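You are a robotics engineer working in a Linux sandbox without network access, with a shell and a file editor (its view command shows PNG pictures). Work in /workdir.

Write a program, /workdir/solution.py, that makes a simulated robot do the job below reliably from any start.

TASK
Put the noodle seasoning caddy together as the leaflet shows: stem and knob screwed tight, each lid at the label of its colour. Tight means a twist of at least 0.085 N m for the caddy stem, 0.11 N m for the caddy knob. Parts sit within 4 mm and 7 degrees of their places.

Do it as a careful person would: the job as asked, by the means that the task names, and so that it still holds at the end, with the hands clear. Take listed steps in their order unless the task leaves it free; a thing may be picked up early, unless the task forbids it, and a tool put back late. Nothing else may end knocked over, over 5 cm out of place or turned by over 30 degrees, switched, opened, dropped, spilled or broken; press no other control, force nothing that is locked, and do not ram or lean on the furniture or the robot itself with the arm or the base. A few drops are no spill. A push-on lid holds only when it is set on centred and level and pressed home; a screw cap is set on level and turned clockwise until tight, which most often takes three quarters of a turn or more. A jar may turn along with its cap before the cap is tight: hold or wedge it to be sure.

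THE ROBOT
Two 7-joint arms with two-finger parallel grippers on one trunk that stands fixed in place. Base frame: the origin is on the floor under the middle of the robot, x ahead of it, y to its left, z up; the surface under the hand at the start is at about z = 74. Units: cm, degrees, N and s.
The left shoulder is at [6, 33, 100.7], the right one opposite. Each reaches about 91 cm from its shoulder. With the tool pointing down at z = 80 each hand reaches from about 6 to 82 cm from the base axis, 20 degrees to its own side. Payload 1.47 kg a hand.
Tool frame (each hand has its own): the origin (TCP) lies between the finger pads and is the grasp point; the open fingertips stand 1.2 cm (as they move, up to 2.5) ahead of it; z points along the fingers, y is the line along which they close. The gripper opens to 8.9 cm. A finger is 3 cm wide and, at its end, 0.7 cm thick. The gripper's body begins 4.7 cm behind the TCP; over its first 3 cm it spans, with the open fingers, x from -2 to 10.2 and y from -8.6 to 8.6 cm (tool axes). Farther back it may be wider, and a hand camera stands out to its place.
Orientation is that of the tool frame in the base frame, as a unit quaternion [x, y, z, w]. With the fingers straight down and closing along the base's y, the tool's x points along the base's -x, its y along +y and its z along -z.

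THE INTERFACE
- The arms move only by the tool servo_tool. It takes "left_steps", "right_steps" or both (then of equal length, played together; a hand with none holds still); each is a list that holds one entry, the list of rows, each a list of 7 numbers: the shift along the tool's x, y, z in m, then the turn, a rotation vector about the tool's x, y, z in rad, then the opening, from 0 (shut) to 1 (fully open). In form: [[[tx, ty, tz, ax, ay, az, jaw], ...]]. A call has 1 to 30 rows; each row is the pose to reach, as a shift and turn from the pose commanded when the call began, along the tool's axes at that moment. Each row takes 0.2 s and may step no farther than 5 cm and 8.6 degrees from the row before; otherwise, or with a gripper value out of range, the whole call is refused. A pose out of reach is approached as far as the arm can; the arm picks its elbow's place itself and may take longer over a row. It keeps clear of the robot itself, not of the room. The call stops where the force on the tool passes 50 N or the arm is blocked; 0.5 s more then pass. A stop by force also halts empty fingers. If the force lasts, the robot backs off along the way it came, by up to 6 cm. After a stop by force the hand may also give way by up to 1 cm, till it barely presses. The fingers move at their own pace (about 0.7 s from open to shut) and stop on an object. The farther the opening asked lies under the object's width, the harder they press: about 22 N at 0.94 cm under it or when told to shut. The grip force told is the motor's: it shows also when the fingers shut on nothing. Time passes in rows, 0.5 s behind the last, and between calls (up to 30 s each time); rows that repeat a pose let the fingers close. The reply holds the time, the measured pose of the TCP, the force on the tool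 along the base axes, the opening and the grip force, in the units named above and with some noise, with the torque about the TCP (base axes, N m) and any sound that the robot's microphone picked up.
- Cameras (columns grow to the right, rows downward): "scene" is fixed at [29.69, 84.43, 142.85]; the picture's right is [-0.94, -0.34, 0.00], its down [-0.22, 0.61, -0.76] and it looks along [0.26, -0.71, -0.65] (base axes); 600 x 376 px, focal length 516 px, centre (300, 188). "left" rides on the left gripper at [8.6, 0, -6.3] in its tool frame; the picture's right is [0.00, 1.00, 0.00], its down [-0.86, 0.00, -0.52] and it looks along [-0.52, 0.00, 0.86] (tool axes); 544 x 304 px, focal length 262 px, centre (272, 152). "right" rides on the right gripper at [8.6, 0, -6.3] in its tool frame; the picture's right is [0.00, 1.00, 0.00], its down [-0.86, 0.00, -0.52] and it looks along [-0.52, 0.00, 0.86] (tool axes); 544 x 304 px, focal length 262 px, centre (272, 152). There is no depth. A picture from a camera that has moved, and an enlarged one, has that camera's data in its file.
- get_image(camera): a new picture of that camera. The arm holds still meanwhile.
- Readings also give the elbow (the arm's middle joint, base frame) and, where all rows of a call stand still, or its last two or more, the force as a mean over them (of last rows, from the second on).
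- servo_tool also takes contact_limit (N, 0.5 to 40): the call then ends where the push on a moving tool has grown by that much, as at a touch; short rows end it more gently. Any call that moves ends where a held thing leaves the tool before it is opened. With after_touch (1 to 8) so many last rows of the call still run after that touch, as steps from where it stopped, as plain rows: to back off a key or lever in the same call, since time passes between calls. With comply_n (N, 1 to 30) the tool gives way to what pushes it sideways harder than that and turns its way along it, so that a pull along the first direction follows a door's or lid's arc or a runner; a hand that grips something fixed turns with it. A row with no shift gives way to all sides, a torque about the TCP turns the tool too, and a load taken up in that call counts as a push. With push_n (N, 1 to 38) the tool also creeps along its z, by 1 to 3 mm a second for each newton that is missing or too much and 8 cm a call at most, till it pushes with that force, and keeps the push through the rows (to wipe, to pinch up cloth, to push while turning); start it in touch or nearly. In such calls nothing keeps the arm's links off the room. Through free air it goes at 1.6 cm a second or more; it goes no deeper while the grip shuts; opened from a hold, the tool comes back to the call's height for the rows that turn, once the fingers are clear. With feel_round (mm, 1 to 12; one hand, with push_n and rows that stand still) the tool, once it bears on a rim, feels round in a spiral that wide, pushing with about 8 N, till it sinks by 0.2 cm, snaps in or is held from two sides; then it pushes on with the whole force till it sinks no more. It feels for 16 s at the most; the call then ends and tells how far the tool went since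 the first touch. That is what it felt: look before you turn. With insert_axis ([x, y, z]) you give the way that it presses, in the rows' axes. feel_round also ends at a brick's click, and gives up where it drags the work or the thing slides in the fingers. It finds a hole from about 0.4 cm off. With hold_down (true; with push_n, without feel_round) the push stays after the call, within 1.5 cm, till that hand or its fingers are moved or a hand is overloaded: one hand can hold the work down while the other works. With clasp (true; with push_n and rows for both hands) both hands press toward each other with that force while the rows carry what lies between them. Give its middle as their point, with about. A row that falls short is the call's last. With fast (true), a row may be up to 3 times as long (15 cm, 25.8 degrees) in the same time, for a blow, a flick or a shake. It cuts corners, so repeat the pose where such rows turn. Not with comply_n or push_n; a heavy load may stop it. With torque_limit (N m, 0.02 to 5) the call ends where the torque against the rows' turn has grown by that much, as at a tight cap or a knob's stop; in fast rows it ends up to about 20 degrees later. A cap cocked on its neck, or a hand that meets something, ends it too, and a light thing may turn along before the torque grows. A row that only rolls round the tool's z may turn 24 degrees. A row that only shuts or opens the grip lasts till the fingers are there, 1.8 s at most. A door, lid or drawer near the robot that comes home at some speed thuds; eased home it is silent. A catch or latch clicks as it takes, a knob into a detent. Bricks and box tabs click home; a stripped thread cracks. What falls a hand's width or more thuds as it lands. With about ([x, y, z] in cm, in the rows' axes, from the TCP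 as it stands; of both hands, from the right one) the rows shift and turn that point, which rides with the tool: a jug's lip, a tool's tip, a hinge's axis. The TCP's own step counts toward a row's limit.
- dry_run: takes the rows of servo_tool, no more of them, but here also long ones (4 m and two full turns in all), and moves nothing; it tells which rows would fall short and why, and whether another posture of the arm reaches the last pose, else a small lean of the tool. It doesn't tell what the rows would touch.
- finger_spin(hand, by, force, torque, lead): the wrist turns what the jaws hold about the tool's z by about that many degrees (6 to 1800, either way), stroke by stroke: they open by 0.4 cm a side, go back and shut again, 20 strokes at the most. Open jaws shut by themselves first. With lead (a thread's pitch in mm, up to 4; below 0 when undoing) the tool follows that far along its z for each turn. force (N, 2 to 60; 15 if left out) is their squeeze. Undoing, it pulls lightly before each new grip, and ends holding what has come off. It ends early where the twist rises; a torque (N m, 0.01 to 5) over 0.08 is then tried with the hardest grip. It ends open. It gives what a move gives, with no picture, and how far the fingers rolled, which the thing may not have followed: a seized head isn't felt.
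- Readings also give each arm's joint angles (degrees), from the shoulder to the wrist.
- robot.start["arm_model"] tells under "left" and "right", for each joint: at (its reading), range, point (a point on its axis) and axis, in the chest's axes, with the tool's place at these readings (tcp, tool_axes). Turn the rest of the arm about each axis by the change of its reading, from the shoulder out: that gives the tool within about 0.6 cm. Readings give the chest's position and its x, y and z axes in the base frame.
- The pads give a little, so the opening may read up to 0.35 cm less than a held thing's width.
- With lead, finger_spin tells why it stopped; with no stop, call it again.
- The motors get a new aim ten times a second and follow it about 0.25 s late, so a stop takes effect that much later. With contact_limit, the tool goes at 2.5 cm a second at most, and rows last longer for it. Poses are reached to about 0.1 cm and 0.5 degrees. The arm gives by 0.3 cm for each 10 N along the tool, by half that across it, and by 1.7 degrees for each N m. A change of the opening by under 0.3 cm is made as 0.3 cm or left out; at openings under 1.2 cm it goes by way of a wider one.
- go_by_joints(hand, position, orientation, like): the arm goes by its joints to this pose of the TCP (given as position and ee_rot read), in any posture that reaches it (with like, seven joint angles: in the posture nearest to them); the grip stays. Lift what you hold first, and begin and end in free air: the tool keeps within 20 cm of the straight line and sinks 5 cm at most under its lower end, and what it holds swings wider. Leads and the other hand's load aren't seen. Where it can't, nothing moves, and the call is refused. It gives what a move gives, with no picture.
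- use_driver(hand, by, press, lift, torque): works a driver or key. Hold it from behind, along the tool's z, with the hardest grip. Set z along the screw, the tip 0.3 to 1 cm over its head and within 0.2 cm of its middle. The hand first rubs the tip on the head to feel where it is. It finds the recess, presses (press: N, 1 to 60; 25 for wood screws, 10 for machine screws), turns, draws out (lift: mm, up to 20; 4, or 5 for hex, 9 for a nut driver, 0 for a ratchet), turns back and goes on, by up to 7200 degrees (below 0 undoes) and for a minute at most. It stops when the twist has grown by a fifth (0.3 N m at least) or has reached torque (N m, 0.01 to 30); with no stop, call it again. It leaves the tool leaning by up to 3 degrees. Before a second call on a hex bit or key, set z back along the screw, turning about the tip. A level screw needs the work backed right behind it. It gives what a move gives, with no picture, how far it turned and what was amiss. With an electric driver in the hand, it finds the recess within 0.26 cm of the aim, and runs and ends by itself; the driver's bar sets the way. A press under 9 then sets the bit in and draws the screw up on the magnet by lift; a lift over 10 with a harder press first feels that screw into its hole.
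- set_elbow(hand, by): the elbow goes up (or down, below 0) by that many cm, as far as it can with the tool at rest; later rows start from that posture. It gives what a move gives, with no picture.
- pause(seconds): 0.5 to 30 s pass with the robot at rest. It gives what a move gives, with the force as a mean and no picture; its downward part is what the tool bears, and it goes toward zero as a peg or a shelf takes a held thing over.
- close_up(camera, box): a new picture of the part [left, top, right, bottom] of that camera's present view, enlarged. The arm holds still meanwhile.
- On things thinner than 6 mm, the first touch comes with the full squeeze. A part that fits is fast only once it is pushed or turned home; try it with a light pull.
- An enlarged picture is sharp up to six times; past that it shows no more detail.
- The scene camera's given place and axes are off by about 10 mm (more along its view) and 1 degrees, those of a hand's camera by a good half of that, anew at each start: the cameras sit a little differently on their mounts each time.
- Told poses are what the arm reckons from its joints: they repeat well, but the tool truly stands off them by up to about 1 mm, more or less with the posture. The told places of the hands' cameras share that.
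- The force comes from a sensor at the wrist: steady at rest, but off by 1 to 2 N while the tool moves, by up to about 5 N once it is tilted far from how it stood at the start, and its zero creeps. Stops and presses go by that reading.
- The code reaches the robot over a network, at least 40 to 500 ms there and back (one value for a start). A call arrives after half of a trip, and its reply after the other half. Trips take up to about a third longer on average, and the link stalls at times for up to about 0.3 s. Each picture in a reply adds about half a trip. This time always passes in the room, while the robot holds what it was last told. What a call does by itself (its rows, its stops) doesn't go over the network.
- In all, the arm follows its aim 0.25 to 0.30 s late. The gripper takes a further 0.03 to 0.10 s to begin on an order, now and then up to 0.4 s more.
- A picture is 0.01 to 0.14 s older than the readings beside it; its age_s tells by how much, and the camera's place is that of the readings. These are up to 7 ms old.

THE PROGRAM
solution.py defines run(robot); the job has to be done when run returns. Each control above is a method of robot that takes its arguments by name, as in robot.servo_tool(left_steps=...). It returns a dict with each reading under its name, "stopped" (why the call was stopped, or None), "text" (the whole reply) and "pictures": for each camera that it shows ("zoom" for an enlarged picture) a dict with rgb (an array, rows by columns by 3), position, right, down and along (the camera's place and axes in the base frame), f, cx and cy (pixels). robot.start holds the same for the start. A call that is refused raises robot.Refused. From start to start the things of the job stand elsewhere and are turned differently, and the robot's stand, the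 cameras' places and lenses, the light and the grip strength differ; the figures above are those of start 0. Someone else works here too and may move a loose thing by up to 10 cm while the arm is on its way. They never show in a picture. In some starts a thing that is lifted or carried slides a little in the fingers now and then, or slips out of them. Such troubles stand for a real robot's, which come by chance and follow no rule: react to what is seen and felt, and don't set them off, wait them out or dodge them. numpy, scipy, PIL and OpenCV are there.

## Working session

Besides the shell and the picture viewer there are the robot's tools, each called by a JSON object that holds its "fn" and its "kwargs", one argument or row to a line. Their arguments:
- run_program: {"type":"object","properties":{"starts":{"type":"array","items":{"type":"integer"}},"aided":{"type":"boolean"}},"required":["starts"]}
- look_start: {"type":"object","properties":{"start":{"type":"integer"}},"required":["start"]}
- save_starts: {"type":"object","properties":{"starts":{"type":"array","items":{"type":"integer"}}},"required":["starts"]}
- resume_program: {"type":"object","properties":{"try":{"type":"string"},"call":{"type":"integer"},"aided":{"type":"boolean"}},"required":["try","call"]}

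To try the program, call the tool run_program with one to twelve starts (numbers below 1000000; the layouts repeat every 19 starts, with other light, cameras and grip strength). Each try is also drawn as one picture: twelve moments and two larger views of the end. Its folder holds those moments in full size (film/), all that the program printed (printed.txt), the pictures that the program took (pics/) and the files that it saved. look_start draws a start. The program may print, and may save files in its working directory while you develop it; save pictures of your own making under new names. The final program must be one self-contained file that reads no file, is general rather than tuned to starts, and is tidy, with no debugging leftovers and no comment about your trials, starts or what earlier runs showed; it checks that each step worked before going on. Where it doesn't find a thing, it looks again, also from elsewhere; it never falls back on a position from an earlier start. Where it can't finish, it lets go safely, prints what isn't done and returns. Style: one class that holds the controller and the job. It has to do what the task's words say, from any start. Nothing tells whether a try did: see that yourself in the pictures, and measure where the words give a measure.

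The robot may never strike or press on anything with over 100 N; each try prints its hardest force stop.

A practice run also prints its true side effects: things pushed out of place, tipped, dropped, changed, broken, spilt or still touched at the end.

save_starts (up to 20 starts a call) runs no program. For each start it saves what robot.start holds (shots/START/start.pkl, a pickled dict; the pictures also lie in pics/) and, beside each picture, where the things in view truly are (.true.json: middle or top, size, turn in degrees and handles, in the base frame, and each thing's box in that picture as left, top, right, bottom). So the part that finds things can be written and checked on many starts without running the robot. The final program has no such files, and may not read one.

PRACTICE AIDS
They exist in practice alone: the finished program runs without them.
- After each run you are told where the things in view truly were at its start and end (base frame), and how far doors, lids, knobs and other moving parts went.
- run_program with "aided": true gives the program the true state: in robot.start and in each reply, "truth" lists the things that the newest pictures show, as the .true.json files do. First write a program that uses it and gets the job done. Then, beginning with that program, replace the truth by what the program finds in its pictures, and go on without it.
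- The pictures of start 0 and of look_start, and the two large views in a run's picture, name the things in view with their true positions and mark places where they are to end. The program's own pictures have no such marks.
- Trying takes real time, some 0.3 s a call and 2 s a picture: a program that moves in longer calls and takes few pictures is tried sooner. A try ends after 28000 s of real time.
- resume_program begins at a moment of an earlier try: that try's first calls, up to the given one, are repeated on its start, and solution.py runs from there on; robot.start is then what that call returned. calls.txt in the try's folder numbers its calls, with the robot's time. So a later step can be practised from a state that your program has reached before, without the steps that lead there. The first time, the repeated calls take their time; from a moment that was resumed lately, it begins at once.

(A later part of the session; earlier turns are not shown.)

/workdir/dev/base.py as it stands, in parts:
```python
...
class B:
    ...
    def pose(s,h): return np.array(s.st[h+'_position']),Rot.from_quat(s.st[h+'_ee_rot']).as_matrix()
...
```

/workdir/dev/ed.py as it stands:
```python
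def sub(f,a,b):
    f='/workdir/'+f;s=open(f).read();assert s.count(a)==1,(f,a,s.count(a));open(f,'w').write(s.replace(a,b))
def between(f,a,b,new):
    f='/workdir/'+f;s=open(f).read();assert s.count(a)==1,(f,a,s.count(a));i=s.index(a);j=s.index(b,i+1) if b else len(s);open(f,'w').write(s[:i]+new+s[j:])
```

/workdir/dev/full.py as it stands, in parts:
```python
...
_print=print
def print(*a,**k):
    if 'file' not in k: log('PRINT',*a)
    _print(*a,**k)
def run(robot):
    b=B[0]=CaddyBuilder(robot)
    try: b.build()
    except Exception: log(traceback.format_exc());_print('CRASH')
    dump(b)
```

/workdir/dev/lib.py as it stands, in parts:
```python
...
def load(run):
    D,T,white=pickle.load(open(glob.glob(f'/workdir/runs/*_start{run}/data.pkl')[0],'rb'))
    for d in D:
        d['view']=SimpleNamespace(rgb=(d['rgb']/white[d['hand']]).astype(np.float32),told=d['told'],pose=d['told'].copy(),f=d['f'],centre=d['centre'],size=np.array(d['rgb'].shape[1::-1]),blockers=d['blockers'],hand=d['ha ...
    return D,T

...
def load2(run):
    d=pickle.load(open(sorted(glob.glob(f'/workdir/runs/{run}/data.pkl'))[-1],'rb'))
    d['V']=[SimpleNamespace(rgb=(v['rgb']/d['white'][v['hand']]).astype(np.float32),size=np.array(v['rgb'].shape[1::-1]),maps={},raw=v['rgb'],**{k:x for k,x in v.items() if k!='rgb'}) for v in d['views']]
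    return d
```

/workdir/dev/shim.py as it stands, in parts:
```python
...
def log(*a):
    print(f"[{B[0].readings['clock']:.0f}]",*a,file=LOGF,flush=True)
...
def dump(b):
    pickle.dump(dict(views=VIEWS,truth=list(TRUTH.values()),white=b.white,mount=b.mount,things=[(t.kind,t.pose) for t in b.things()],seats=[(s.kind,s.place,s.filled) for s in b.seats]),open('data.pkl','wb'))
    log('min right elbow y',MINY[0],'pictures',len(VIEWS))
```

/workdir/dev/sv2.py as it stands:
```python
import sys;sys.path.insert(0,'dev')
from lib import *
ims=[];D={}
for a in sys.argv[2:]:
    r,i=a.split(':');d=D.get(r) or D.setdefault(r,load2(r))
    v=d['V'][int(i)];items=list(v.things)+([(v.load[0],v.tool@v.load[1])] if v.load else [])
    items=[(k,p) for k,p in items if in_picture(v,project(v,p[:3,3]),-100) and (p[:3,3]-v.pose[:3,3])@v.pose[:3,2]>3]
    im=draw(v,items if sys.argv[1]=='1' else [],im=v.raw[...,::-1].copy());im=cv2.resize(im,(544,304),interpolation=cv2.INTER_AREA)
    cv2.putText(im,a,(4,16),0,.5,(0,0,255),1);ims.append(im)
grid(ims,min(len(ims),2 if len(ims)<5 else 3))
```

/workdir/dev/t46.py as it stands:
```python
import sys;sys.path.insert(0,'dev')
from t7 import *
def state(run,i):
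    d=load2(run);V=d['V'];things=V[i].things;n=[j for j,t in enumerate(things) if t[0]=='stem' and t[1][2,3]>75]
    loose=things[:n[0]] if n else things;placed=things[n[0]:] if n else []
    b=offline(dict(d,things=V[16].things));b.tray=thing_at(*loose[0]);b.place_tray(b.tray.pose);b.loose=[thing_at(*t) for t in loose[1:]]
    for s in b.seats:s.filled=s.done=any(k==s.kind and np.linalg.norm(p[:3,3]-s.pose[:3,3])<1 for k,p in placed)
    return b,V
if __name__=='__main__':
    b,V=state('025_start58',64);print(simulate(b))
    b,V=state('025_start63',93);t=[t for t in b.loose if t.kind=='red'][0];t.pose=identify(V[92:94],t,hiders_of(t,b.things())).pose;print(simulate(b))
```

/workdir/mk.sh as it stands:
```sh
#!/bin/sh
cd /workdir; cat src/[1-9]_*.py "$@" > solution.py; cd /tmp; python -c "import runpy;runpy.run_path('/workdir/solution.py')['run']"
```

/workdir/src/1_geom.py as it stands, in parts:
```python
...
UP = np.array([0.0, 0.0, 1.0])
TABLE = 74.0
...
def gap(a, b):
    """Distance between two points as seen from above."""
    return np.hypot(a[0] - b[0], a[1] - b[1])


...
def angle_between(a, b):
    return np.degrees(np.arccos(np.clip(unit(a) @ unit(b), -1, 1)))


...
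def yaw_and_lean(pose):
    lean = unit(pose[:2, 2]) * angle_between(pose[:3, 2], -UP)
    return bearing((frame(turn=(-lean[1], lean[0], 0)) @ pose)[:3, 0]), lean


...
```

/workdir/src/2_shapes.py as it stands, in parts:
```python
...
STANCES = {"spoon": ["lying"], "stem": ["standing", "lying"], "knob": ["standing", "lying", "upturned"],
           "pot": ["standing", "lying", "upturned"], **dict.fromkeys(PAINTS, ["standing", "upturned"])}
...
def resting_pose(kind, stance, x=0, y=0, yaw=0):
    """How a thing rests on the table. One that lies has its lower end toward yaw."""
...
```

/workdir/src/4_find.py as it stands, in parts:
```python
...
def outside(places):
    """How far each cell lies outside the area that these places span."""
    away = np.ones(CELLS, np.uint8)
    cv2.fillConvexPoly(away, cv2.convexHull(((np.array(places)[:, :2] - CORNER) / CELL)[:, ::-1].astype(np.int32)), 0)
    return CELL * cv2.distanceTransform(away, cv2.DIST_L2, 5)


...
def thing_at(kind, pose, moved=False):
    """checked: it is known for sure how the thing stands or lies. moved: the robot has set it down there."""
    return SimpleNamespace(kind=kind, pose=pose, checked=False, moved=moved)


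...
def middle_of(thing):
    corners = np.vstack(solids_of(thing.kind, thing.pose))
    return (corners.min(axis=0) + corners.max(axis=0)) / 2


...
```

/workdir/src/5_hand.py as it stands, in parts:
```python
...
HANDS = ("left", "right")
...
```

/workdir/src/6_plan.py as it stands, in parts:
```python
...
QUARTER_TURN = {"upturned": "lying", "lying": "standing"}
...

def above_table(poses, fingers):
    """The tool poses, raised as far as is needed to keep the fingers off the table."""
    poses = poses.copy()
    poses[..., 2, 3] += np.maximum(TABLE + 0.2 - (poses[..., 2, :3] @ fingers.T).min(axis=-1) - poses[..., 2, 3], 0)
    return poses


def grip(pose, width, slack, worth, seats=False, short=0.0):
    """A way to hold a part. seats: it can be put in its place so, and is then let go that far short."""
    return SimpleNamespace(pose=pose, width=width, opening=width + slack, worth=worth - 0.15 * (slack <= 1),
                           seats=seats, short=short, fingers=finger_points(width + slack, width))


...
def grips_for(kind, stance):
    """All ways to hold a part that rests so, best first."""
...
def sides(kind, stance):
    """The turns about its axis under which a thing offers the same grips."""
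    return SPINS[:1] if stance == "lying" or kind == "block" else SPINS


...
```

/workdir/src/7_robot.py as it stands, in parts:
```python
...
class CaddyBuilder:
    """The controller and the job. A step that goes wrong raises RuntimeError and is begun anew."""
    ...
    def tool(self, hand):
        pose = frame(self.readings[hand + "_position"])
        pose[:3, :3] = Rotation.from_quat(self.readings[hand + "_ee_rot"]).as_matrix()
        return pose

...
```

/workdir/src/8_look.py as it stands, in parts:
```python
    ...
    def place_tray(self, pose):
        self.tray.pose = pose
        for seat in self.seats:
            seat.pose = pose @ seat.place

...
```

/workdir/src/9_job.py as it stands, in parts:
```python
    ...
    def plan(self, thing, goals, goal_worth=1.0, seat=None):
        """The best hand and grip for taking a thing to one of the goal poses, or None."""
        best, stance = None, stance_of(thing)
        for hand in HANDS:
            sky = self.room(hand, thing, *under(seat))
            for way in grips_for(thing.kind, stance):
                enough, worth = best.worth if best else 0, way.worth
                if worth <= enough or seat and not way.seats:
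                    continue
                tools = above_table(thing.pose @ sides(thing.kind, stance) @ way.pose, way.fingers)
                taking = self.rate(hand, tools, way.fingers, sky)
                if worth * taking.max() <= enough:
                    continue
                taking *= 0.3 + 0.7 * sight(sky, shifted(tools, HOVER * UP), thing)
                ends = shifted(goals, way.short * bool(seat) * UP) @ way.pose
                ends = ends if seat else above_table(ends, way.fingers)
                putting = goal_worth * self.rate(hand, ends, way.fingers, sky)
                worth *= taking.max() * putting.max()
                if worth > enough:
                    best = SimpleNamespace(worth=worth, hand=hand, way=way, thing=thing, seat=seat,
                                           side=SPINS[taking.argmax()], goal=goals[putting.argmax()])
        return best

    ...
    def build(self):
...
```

```bash
cd /workdir && cat > dev/mkres.py <<'EOF'
import sys;sys.path.insert(0,'dev')
from t46 import *
b,V=state(sys.argv[1],int(sys.argv[2]));d=load2(sys.argv[1])
S=dict(mount={h:m.tolist() for h,m in d['mount'].items()},white={h:m.tolist() for h,m in d['white'].items()},tray=b.tray.pose.tolist(),
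 seats=[(s.kind,s.place.tolist(),s.filled) for s in b.seats],first=[(k,p.tolist()) for k,p in V[16].things])
open('dev/res.py','w').write('STATE='+repr(S)+'''
def run(robot):
    P={h:robot.get_image(camera=h)['pictures'][h] for h in HANDS}
    robot.start['pictures']=P
    b=B[0]=CaddyBuilder(robot);b.calibrated=True;b.setbacks=12
    for h in HANDS:b.mount[h]=np.array(STATE['mount'][h]);b.white[h]=np.array(STATE['white'][h]);b.jaw[h]=b.readings[h+'_opening']
    b.tray=thing_at('tray',np.array(STATE['tray']))
    for k,p,f in STATE['seats']:
        p=np.array(p);below=[s for s in b.seats if gap(s.place[:,3],p[:,3])<1]
        b.seats.append(SimpleNamespace(kind=k,place=p,filled=f,done=f,base=below[-1] if below else None,turned=0))
    b.place_tray(b.tray.pose);b.beyond_parts=outside([middle_of(thing_at(k,np.array(p))) for k,p in STATE['first']])
    try: b.build()
    except Exception: log(traceback.format_exc());_print('CRASH')
    dump(b)
''')
EOF
python dev/mkres.py 025_start63 93 && ./mk.sh dev/shim.py dev/full.py dev/res.py
```

```text
(no output)
```

{"fn": "resume_program", "kwargs": {
  "try": "025_start63",
  "call": 412,
  "aided": true
}}

```text
start 63: the program ran to its end; ended at 1485 s after 248 calls; force stops 4, the hardest at 65 N; side effects: none; picture: runs/026_start63/film.png
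truly, at the start (base frame, cm): caddy tray middle [57.2, 8.3, 75.5], turned -89.0 degrees; seasoning pot middle [62.3, 29.4, 77.4], turned 156.0 degrees; red pot lid middle [58.9, -21.4, 74.8], turned -99.0 degrees; stopper spoon middle [73.0, 10.8, 74.9], turned -16.0 degrees; seasoning pot middle [58.5, 48.5, 77.4], turned 54.0 degrees; yellow pot lid middle [42.1, -5.4, 74.8], turned 76.0 degrees; stopper spoon middle [77.9, -24.4, 74.9], turned 131.0 degrees; seasoning pot middle [71.2, 27.0, 77.4], turned 0.0 degrees; blue pot lid middle [44.3, -17.0, 74.8], turned 44.0 degrees; stopper spoon middle [68.6, -32.9, 74.9], turned 64.0 degrees; seasoning pot middle [45.5, 24.1, 77.4], turned -22.0 degrees; green pot lid middle [60.6, -7.8, 74.8], turned -113.0 degrees; stopper spoon middle [65.3, -13.8, 74.9], turned -2.0 degrees; caddy stem middle [69.6, -4.3, 80.3], turned -93.0 degrees; caddy knob middle [71.9, 37.0, 75.7], turned -140.0 degrees; spoon block middle [69.5, -20.5, 77.9], turned -90.0 degrees
truly, at the end (base frame, cm): 
Setback: the right hand was stopped in row 3 (right hand): the force on the tool passed its limit at 63 N (the readings are from after the stop); the commanded pose is now the measured one
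Setback: the right hand was stopped in row 3 (right hand): the force on the tool passed its limit at 65 N (the readings are from after the stop); the commanded pose is now the measured one
Setback: the left hand was stopped in row 3 (left hand): the force on the tool passed its limit at 57 N (the readings are from after the stop); the commanded pose is now the measured one
Setback: the red lid isn't where it seemed to be
Not done: red lid, spoon, spoon, spoon, spoon
```

```bash
cd /workdir && cut -c1-230 runs/026_start63/log.txt | head -70
```

```text
[1049]   tray [0, 7] True 0.93 (array([56.77,  8.68]), np.float64(81.9), array([-0.13, -0.02,  0.  ]))
[1049]   seats DDDDDDDDD-----
[1049] recognise [0, 7] missing [] tray(57,9) leaflet(84,10) block(69,-21) red(63,-21) spoon(72,8) spoon(80,-23) spoon(64,-16) spoon(71,-34)
[1064]   inspect red 9 lying [ 63.46 -18.53  76.74] axis [ 0.12 -0.99  0.01] 0.76 err [-0.04  0.07 -0.05]
[1076]   inspect spoon 11 lying [72.25  8.49 75.24] axis [-0.28 -0.95  0.14] 0.87 err [-0.06  0.01 -0.02]
[1099]   inspect spoon 13 lying [ 79.57 -22.81  75.24] axis [0.73 0.66 0.14] 0.79 err [-0.13 -0.04 -0.  ]
[1113]   inspect spoon 15 lying [ 63.91 -15.7   75.28] axis [-0.12 -0.99 -0.02] 0.75 err [-0.09  0.03  0.13]
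[1126]   inspect spoon 17 lying [ 70.68 -33.88  75.24] axis [ 0.9  -0.42  0.14] 0.80 err [-0.12  0.05 -0.  ]
[1126] PLAN red lyin [ 63.46 -18.53] right SHIFT [ 57. -12.] worth 0.80 w 1.6 open 3.8 z 80.2 yaw 7 lean [ 0. -1.] call 62
[1136]   refit red [19] True 0.71 [ 63.54 -18.52  76.74] err [ 0.04  0.08 -0.05]
[1143]   shut 1.6 [ 63.66 -19.29  80.17] [-0.8, 0.6, 0.3]
[1158]   load 20 0.56 d [-0.11 -0.02  0.12] tilt 0.0 w 1.6 err [-0.24  0.2   0.04]
[1160]   call servo_tool stopped in row 3 (right hand): the force on the tool passed its limit at 63 N (the readings are from after the stop); the commanded pose is now the measured one []
[1160] PRINT Setback: the right hand was stopped in row 3 (right hand): the force on the tool passed its limit at 63 N (the readings are from after the stop); the commanded pose is now the measured one
[1174]   load 21 0.40 d [-0.07 -0.11 -0.01] tilt 0.0 w 1.6 err [0.09 0.05 0.25]
[1179]   down True [ 63.58 -18.47  76.92] [-0.6, 0.5, 0.3]
[1210]   tray [22, 29] True 0.95 (array([56.77,  8.66]), np.float64(81.9), array([-0.13, -0.04,  0.  ]))
[1210]   seats DDDDDDDDD-----
[1210] recognise [22, 29] missing [] tray(57,9) leaflet(84,10) block(69,-21) red(60,-22) spoon(72,8) spoon(80,-23) spoon(71,-34) spoon(64,-16)
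[1224]   inspect red 31 lying [ 59.65 -18.93  76.75] axis [ 0.1  -0.99  0.  ] 0.82 err [-0.07  0.08 -0.05]
[1224] PLAN red lyin [ 59.65 -18.93] right SHIFT [ 57. -12.] worth 0.99 w 1.6 open 3.8 z 80.2 yaw 6 lean [ 0. -0.] call 114
[1241]   refit red [33] True 0.77 [ 59.66 -18.93  76.75] err [-0.05  0.07 -0.05]
[1249]   shut 1.6 [ 59.77 -19.75  80.26] [-1.3, 0.2, 2.5]
[1262]   load 34 0.64 d [ 0.2   0.05 -0.2 ] tilt 0.0 w 1.6 err [-0.2   0.14 -0.  ]
[1264]   call servo_tool stopped in row 3 (right hand): the force on the tool passed its limit at 65 N (the readings are from after the stop); the commanded pose is now the measured one []
[1264] PRINT Setback: the right hand was stopped in row 3 (right hand): the force on the tool passed its limit at 65 N (the readings are from after the stop); the commanded pose is now the measured one
[1274]   load 35 0.59 d [-0.15 -0.15  0.  ] tilt 0.0 w 1.6 err [-0.05  0.13  0.14]
[1279]   down True [ 59.72 -18.93  76.95] [-0.8, 0.4, 0.4]
[1310]   tray [36, 43] True 0.93 (array([56.78,  8.67]), np.float64(81.8), array([-0.12, -0.03,  0.  ]))
[1310]   seats DDDDDDDDD-----
[1310] recognise [36, 43] missing [] tray(57,9) leaflet(84,10) block(69,-21) red(62,-22) spoon(72,8) spoon(80,-23) spoon(71,-34) spoon(64,-16)
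[1325]   inspect red 45 lying [ 61.25 -18.87  76.79] axis [ 0.11 -0.99  0.01] 0.80 err [-0.06  0.03 -0.  ]
[1325] PLAN red lyin [ 61.25 -18.87] left SHIFT [ 57. -12.] worth 0.83 w 1.6 open 3.8 z 79.8 yaw -174 lean [30.  3.] call 169
[1333]   refit red [47] True 0.76 [ 60.64 -19.16  76.79] err [-0.74 -0.26 -0.  ]
[1340]   shut 1.64 [ 58.87 -19.93  79.73] [1.3, 0.1, -0.3]
[1350]   load 48 0.40 d [-0.63  0.37  0.22] tilt 0.0 w 1.6 err [-0.31  0.05 -0.24]
[1352]   call servo_tool stopped in row 3 (left hand): the force on the tool passed its limit at 57 N (the readings are from after the stop); the commanded pose is now the measured one []
[1352] PRINT Setback: the left hand was stopped in row 3 (left hand): the force on the tool passed its limit at 57 N (the readings are from after the stop); the commanded pose is now the measured one
[1360]   load 49 0.53 d [ 0.11 -0.27  0.18] tilt 0.0 w 1.6 err [-0.16 -0.05 -0.06]
[1365]   down True [ 60.72 -19.19  76.71] [1.5, 0.1, 0.7]
[1398]   tray [50, 57] True 0.94 (array([56.76,  8.66]), np.float64(81.8), array([-0.14, -0.04,  0.  ]))
[1398]   seats DDDDDDDDD-----
[1398] recognise [50, 57] missing [] tray(57,9) leaflet(84,10) block(69,-21) red(63,-22) spoon(72,8) spoon(80,-23) spoon(71,-34) spoon(64,-16)
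[1412]   inspect red 59 lying [ 63.61 -18.91  76.75] axis [ 0.05 -1.    0.  ] 0.79 err [-0.05  0.1   0.05]
[1412] PLAN red lyin [ 63.61 -18.91] left SHIFT [ 54. -15.] worth 0.53 w 1.6 open 3.8 z 79.7 yaw 3 lean [30.  2.] call 217
[1420]   refit red [61] True 0.69 [ 63.58 -18.96  76.75] err [-0.08  0.04  0.05]
[1428]   shut 1.6 [ 61.98 -19.79  79.72] [1.7, 0.3, -0.3]
[1450]   load 62 0.54 d [ 0.03 -0.3  -0.02] tilt 0.0 w 1.6 err [-0.12 -0.03 -0.33]
[1452]   call servo_tool stopped in row 2 (left hand): the force on the tool passed its limit at 55 N (the readings are from after the stop); the commanded pose is now the measured one []
[1452]   down True [ 54.29 -15.13  78.61] [2.5, 2.2, 1.2]
[1476] PRINT Setback: the red lid isn't where it seemed to be
[1485] PRINT Not done: red lid, spoon, spoon, spoon, spoon
[1485] min right elbow y -37.21 pictures 65
```

View /workdir/runs/026_start63/film.png

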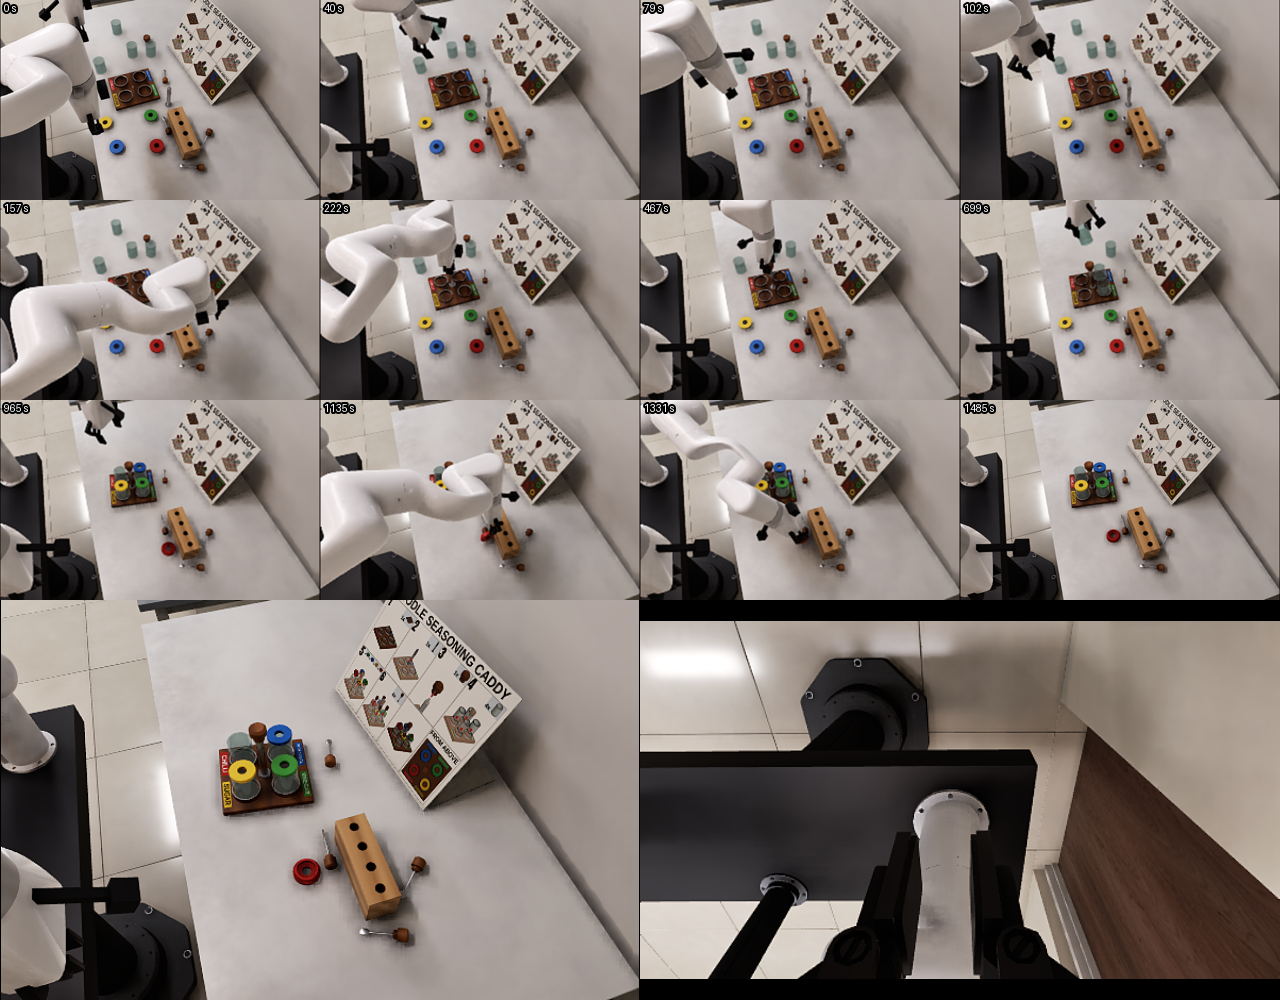

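```bash
cd /workdir && python - <<'EOF'
import sys;sys.path.insert(0,'dev')
from lib import *
d=load2('026_start63');V=d['V']
for i in (19,20,21,34,35,48,62):
    v=V[i];print(i,v.clock,v.tool[:3,3],yaw_and_lean(v.tool))
    if v.load:print((v.tool@v.load[1]))
EOF
sed -n 480,500p runs/026_start63/calls.txt; python dev/sv2.py 1 026_start63:20 026_start63:21 026_start63:34 026_start63:62; ls runs/026_start63/film
```

```text
19 1136.3 [ 63.45 -19.22  89.17] (np.float64(6.995390522060531), array([ 0.03, -0.57]))
20 1158.5 [ 53.73 -11.97  79.86] (np.float64(89.88687905053989), array([88.51, -0.18]))
[[ -1.     0.     0.02  57.13]
 [ -0.    -1.     0.   -12.  ]
 [  0.02   0.     1.    78.96]
 [  0.     0.     0.     1.  ]]
21 1174.0 [ 63.72 -19.25  84.37] (np.float64(6.766575234563451), array([-0.32, -0.36]))
[[  0.    -0.99   0.12  63.48]
 [  0.01  -0.12  -0.99 -18.46]
 [  1.     0.     0.01  80.83]
 [  0.     0.     0.     1.  ]]
34 1261.9 [ 53.69 -11.93  79.87] (np.float64(89.65996669823942), array([88.74, -0.53]))
[[ -1.    -0.     0.02  57.18]
 [  0.    -1.    -0.   -11.96]
 [  0.02  -0.     1.    78.95]
 [  0.     0.     0.     1.  ]]
35 1274.4 [ 59.61 -19.7   84.06] (np.float64(6.537705912598297), array([ 0.36, -0.32]))
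[[ -0.01  -0.99   0.11  59.73]
 [  0.    -0.11  -0.99 -18.9 ]
 [  1.    -0.01   0.01  80.75]
 [  0.     0.     0.     1.  ]]
48 1350.0 [ 53.75 -12.09  79.85] (np.float64(-90.33936196649577), array([88.51, -0.17]))
[[ -0.87  -0.49   0.02  57.17]
 [  0.49  -0.87  -0.   -11.98]
 [  0.02   0.01   1.    79.04]
 [  0.     0.     0.     1.  ]]
62 1449.7 [ 51.28 -13.41  79.88] (np.float64(60.68649776847916), array([ 77.22, -44.43]))
[[ -0.5   -0.87   0.02  54.18]
 [  0.87  -0.5   -0.   -15.16]
 [  0.01   0.01   1.    79.07]
 [  0.     0.     0.     1.  ]]
480 1136.3 s servo_tool
481 1136.4 s get_image
482 1136.6 s close_up
483 1137.9 s servo_tool
484 1141.5 s servo_tool
485 1143.0 s servo_tool
486 1146.6 s servo_tool
487 1149.3 s servo_tool
488 1152.0 s servo_tool
489 1154.6 s servo_tool
490 1158.5 s servo_tool
491 1158.5 s close_up
492 1160.0 s servo_tool
493 1164.1 s servo_tool
494 1166.5 s servo_tool
495 1169.0 s servo_tool
496 1171.4 s servo_tool
497 1174.0 s servo_tool
498 1174.1 s close_up
499 1175.5 s servo_tool
500 1178.9 s servo_tool
00_0s.png
01_40s.png
02_79s.png
03_102s.png
04_157s.png
05_222s.png
06_467s.png
07_699s.png
08_965s.png
09_1135s.png
10_1331s.png
11_1485s.png
```

View /workdir/v/a.png

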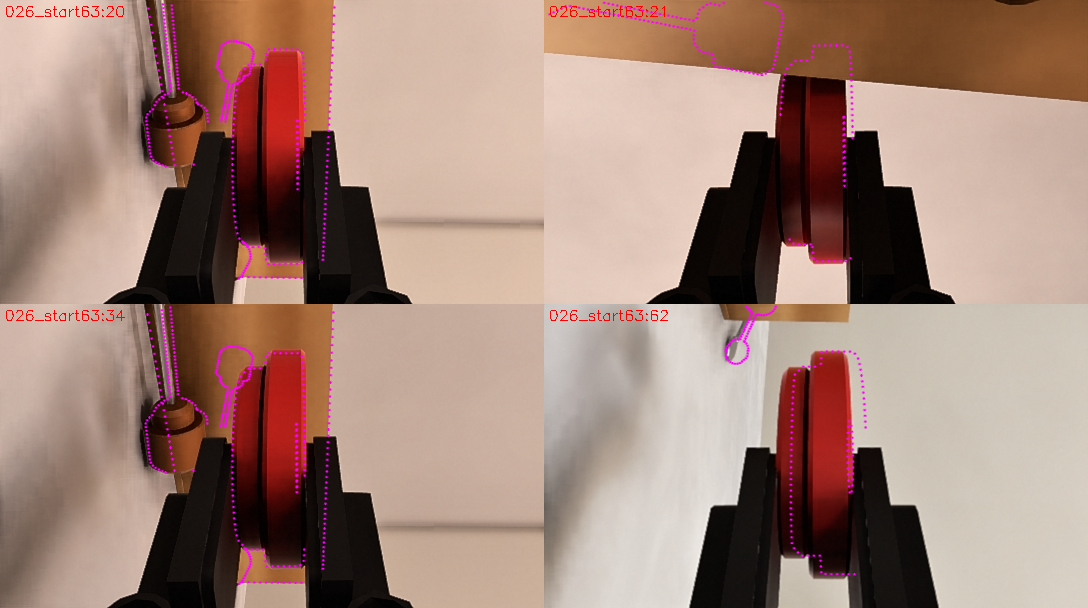

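```bash
cd /workdir && python - <<'EOF'
import sys;sys.path.insert(0,'dev')
from lib import *
for kind in ('stem','knob','pot','red','spoon'):
  for st in set(STANCES[kind]+['lying']):
    for to in {st,QUARTER_TURN.get(st,st)}:
        if kind=='spoon' and to!='lying':continue
        R=[]
        for w in grips_for(kind,st):
            e=resting_pose(kind,to)@sides(kind,to)[:1]@w.pose
            if angle_between(e[0,:3,2],-UP)<70:R.append((above_table(e,w.fingers)-e)[0,2,3])
        print(kind,st,'->',to,len(grips_for(kind,st)),len(R),np.percentile(R,[0,25,50,75,100]) if R else '')
EOF
```

```text
stem standing -> standing 20 20 [0. 0. 0. 0. 0.]
stem lying -> standing 200 100 [0. 0. 0. 0. 0.]
stem lying -> lying 200 200 [0.   0.09 0.16 0.21 0.45]
knob upturned -> upturned 260 260 [0.   0.   0.05 0.17 0.36]
knob upturned -> lying 260 100 [0.   0.   0.04 0.3  0.51]
knob standing -> standing 20 20 [0. 0. 0. 0. 0.]
knob lying -> standing 200 100 [0.   0.   0.   0.   0.11]
knob lying -> lying 200 200 [0.   0.   0.04 0.16 0.36]
pot upturned -> upturned 260 260 [0. 0. 0. 0. 0.]
pot upturned -> lying 260 100 [0. 0. 0. 0. 0.]
pot standing -> standing 60 60 [0. 0. 0. 0. 0.]
pot lying -> standing 200 100 [0. 0. 0. 0. 0.]
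pot lying -> lying 200 200 [0.   0.   0.   0.07 0.28]
red upturned -> upturned 260 260 [0.   0.   0.   0.08 0.27]
red upturned -> lying 260 88 [0. 0. 0. 0. 0.]
red standing -> standing 20 20 [0. 0. 0. 0. 0.]
red lying -> standing 28 0 
red lying -> lying 28 28 [0. 0. 0. 0. 0.]
spoon lying -> lying 1286 1286 [0.  0.  0.  0.  0.6]
```

```bash
cd /workdir && cat > /tmp/p.py <<'EOF'
import sys;sys.path.insert(0,'/workdir/dev')
from ed import *
between('src/6_plan.py','def above_table(poses, fingers):','def grip(','''def above_table(poses, fingers, most=None):
    """The tool poses, raised as far as is needed to keep the fingers off the table, but by no more than most."""
    poses = poses.copy()
    lowest = (poses[..., 2, :3] @ fingers.T).min(axis=-1) + poses[..., 2, 3]
    poses[..., 2, 3] += np.clip(TABLE + 0.2 - lowest, 0, most)
    return poses


''')
sub('src/9_job.py','@ way.pose, way.fingers)\n                taking =','@ way.pose, way.fingers, 0.8)\n                taking =')
sub('src/9_job.py','above_table(ends, way.fingers)','above_table(ends, way.fingers, 0.8)')
EOF
python /tmp/p.py; python dev/t46.py | tail -11 | head -3; ./mk.sh dev/shim.py dev/full.py dev/res.py
```

```text
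['po>:54', 'po:65', 'gr:100', 'bl:93', 'yeR:93', 're:89', 'sp>R:70', 'sp:89', 'sp>e:31', 'sp:89', 'sp>R:30', 'sp:90', 'sp>Re:41', 'sp:88']
red [ 63.46 -18.48] right SHIFT [ 57. -15.] worth 0.77 w 1.6 open 3.8 z 80.2 yaw 6 lean [-0.  0.] 0.5
red [ 57. -15.] right SEAT [53.1  13.56] worth 0.97 w 5.5 open 7.7 z 76.8 yaw 40 lean [0. 0.] 0.1
```

{"fn": "resume_program", "kwargs": {
  "try": "025_start63",
  "call": 412,
  "aided": true
}}

```text
start 63: the program ran to its end; ended at 1767 s after 421 calls; force stops 0; side effects: none; picture: runs/027_start63/film.png
truly, at the start (base frame, cm): caddy tray middle [57.2, 8.3, 75.5], turned -89.0 degrees; seasoning pot middle [62.3, 29.4, 77.4], turned 156.0 degrees; red pot lid middle [58.9, -21.4, 74.8], turned -99.0 degrees; stopper spoon middle [73.0, 10.8, 74.9], turned -16.0 degrees; seasoning pot middle [58.5, 48.5, 77.4], turned 54.0 degrees; yellow pot lid middle [42.1, -5.4, 74.8], turned 76.0 degrees; stopper spoon middle [77.9, -24.4, 74.9], turned 131.0 degrees; seasoning pot middle [71.2, 27.0, 77.4], turned 0.0 degrees; blue pot lid middle [44.3, -17.0, 74.8], turned 44.0 degrees; stopper spoon middle [68.6, -32.9, 74.9], turned 64.0 degrees; seasoning pot middle [45.5, 24.1, 77.4], turned -22.0 degrees; green pot lid middle [60.6, -7.8, 74.8], turned -113.0 degrees; stopper spoon middle [65.3, -13.8, 74.9], turned -2.0 degrees; caddy stem middle [69.6, -4.3, 80.3], turned -93.0 degrees; caddy knob middle [71.9, 37.0, 75.7], turned -140.0 degrees; spoon block middle [69.5, -20.5, 77.9], turned -90.0 degrees
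truly, at the end (base frame, cm): caddy tray middle [56.9, 8.7, 75.5], turned -98.0 degrees; seasoning pot middle [52.1, 5.0, 79.0], turned -2.0 degrees; red pot lid middle [53.4, 13.6, 82.5], turned 36.0 degrees; stopper spoon middle [60.6, 3.8, 80.8], turned -150.0 degrees; seasoning pot middle [61.8, 12.3, 79.0], turned 65.0 degrees; yellow pot lid middle [52.1, 5.0, 82.5], turned -13.0 degrees; stopper spoon middle [52.1, 5.0, 80.8], turned -179.0 degrees; seasoning pot middle [53.3, 13.6, 79.0], turned 100.0 degrees; blue pot lid middle [61.9, 12.3, 82.5], turned 116.0 degrees; stopper spoon middle [53.4, 13.6, 80.8], turned -15.0 degrees; seasoning pot middle [60.6, 3.8, 79.0], turned -40.0 degrees; green pot lid middle [60.6, 3.8, 82.5], turned -145.0 degrees; stopper spoon middle [61.9, 12.2, 80.8], turned -133.0 degrees; caddy stem middle [56.9, 8.7, 81.9], turned 33.0 degrees; caddy knob middle [56.9, 8.7, 88.9], turned -89.0 degrees
Setback: the spoon has left the fingers
The caddy is put together.
```

```bash
cd /workdir && ./mk.sh dev/shim.py dev/full.py
```

```text
(no output)
```

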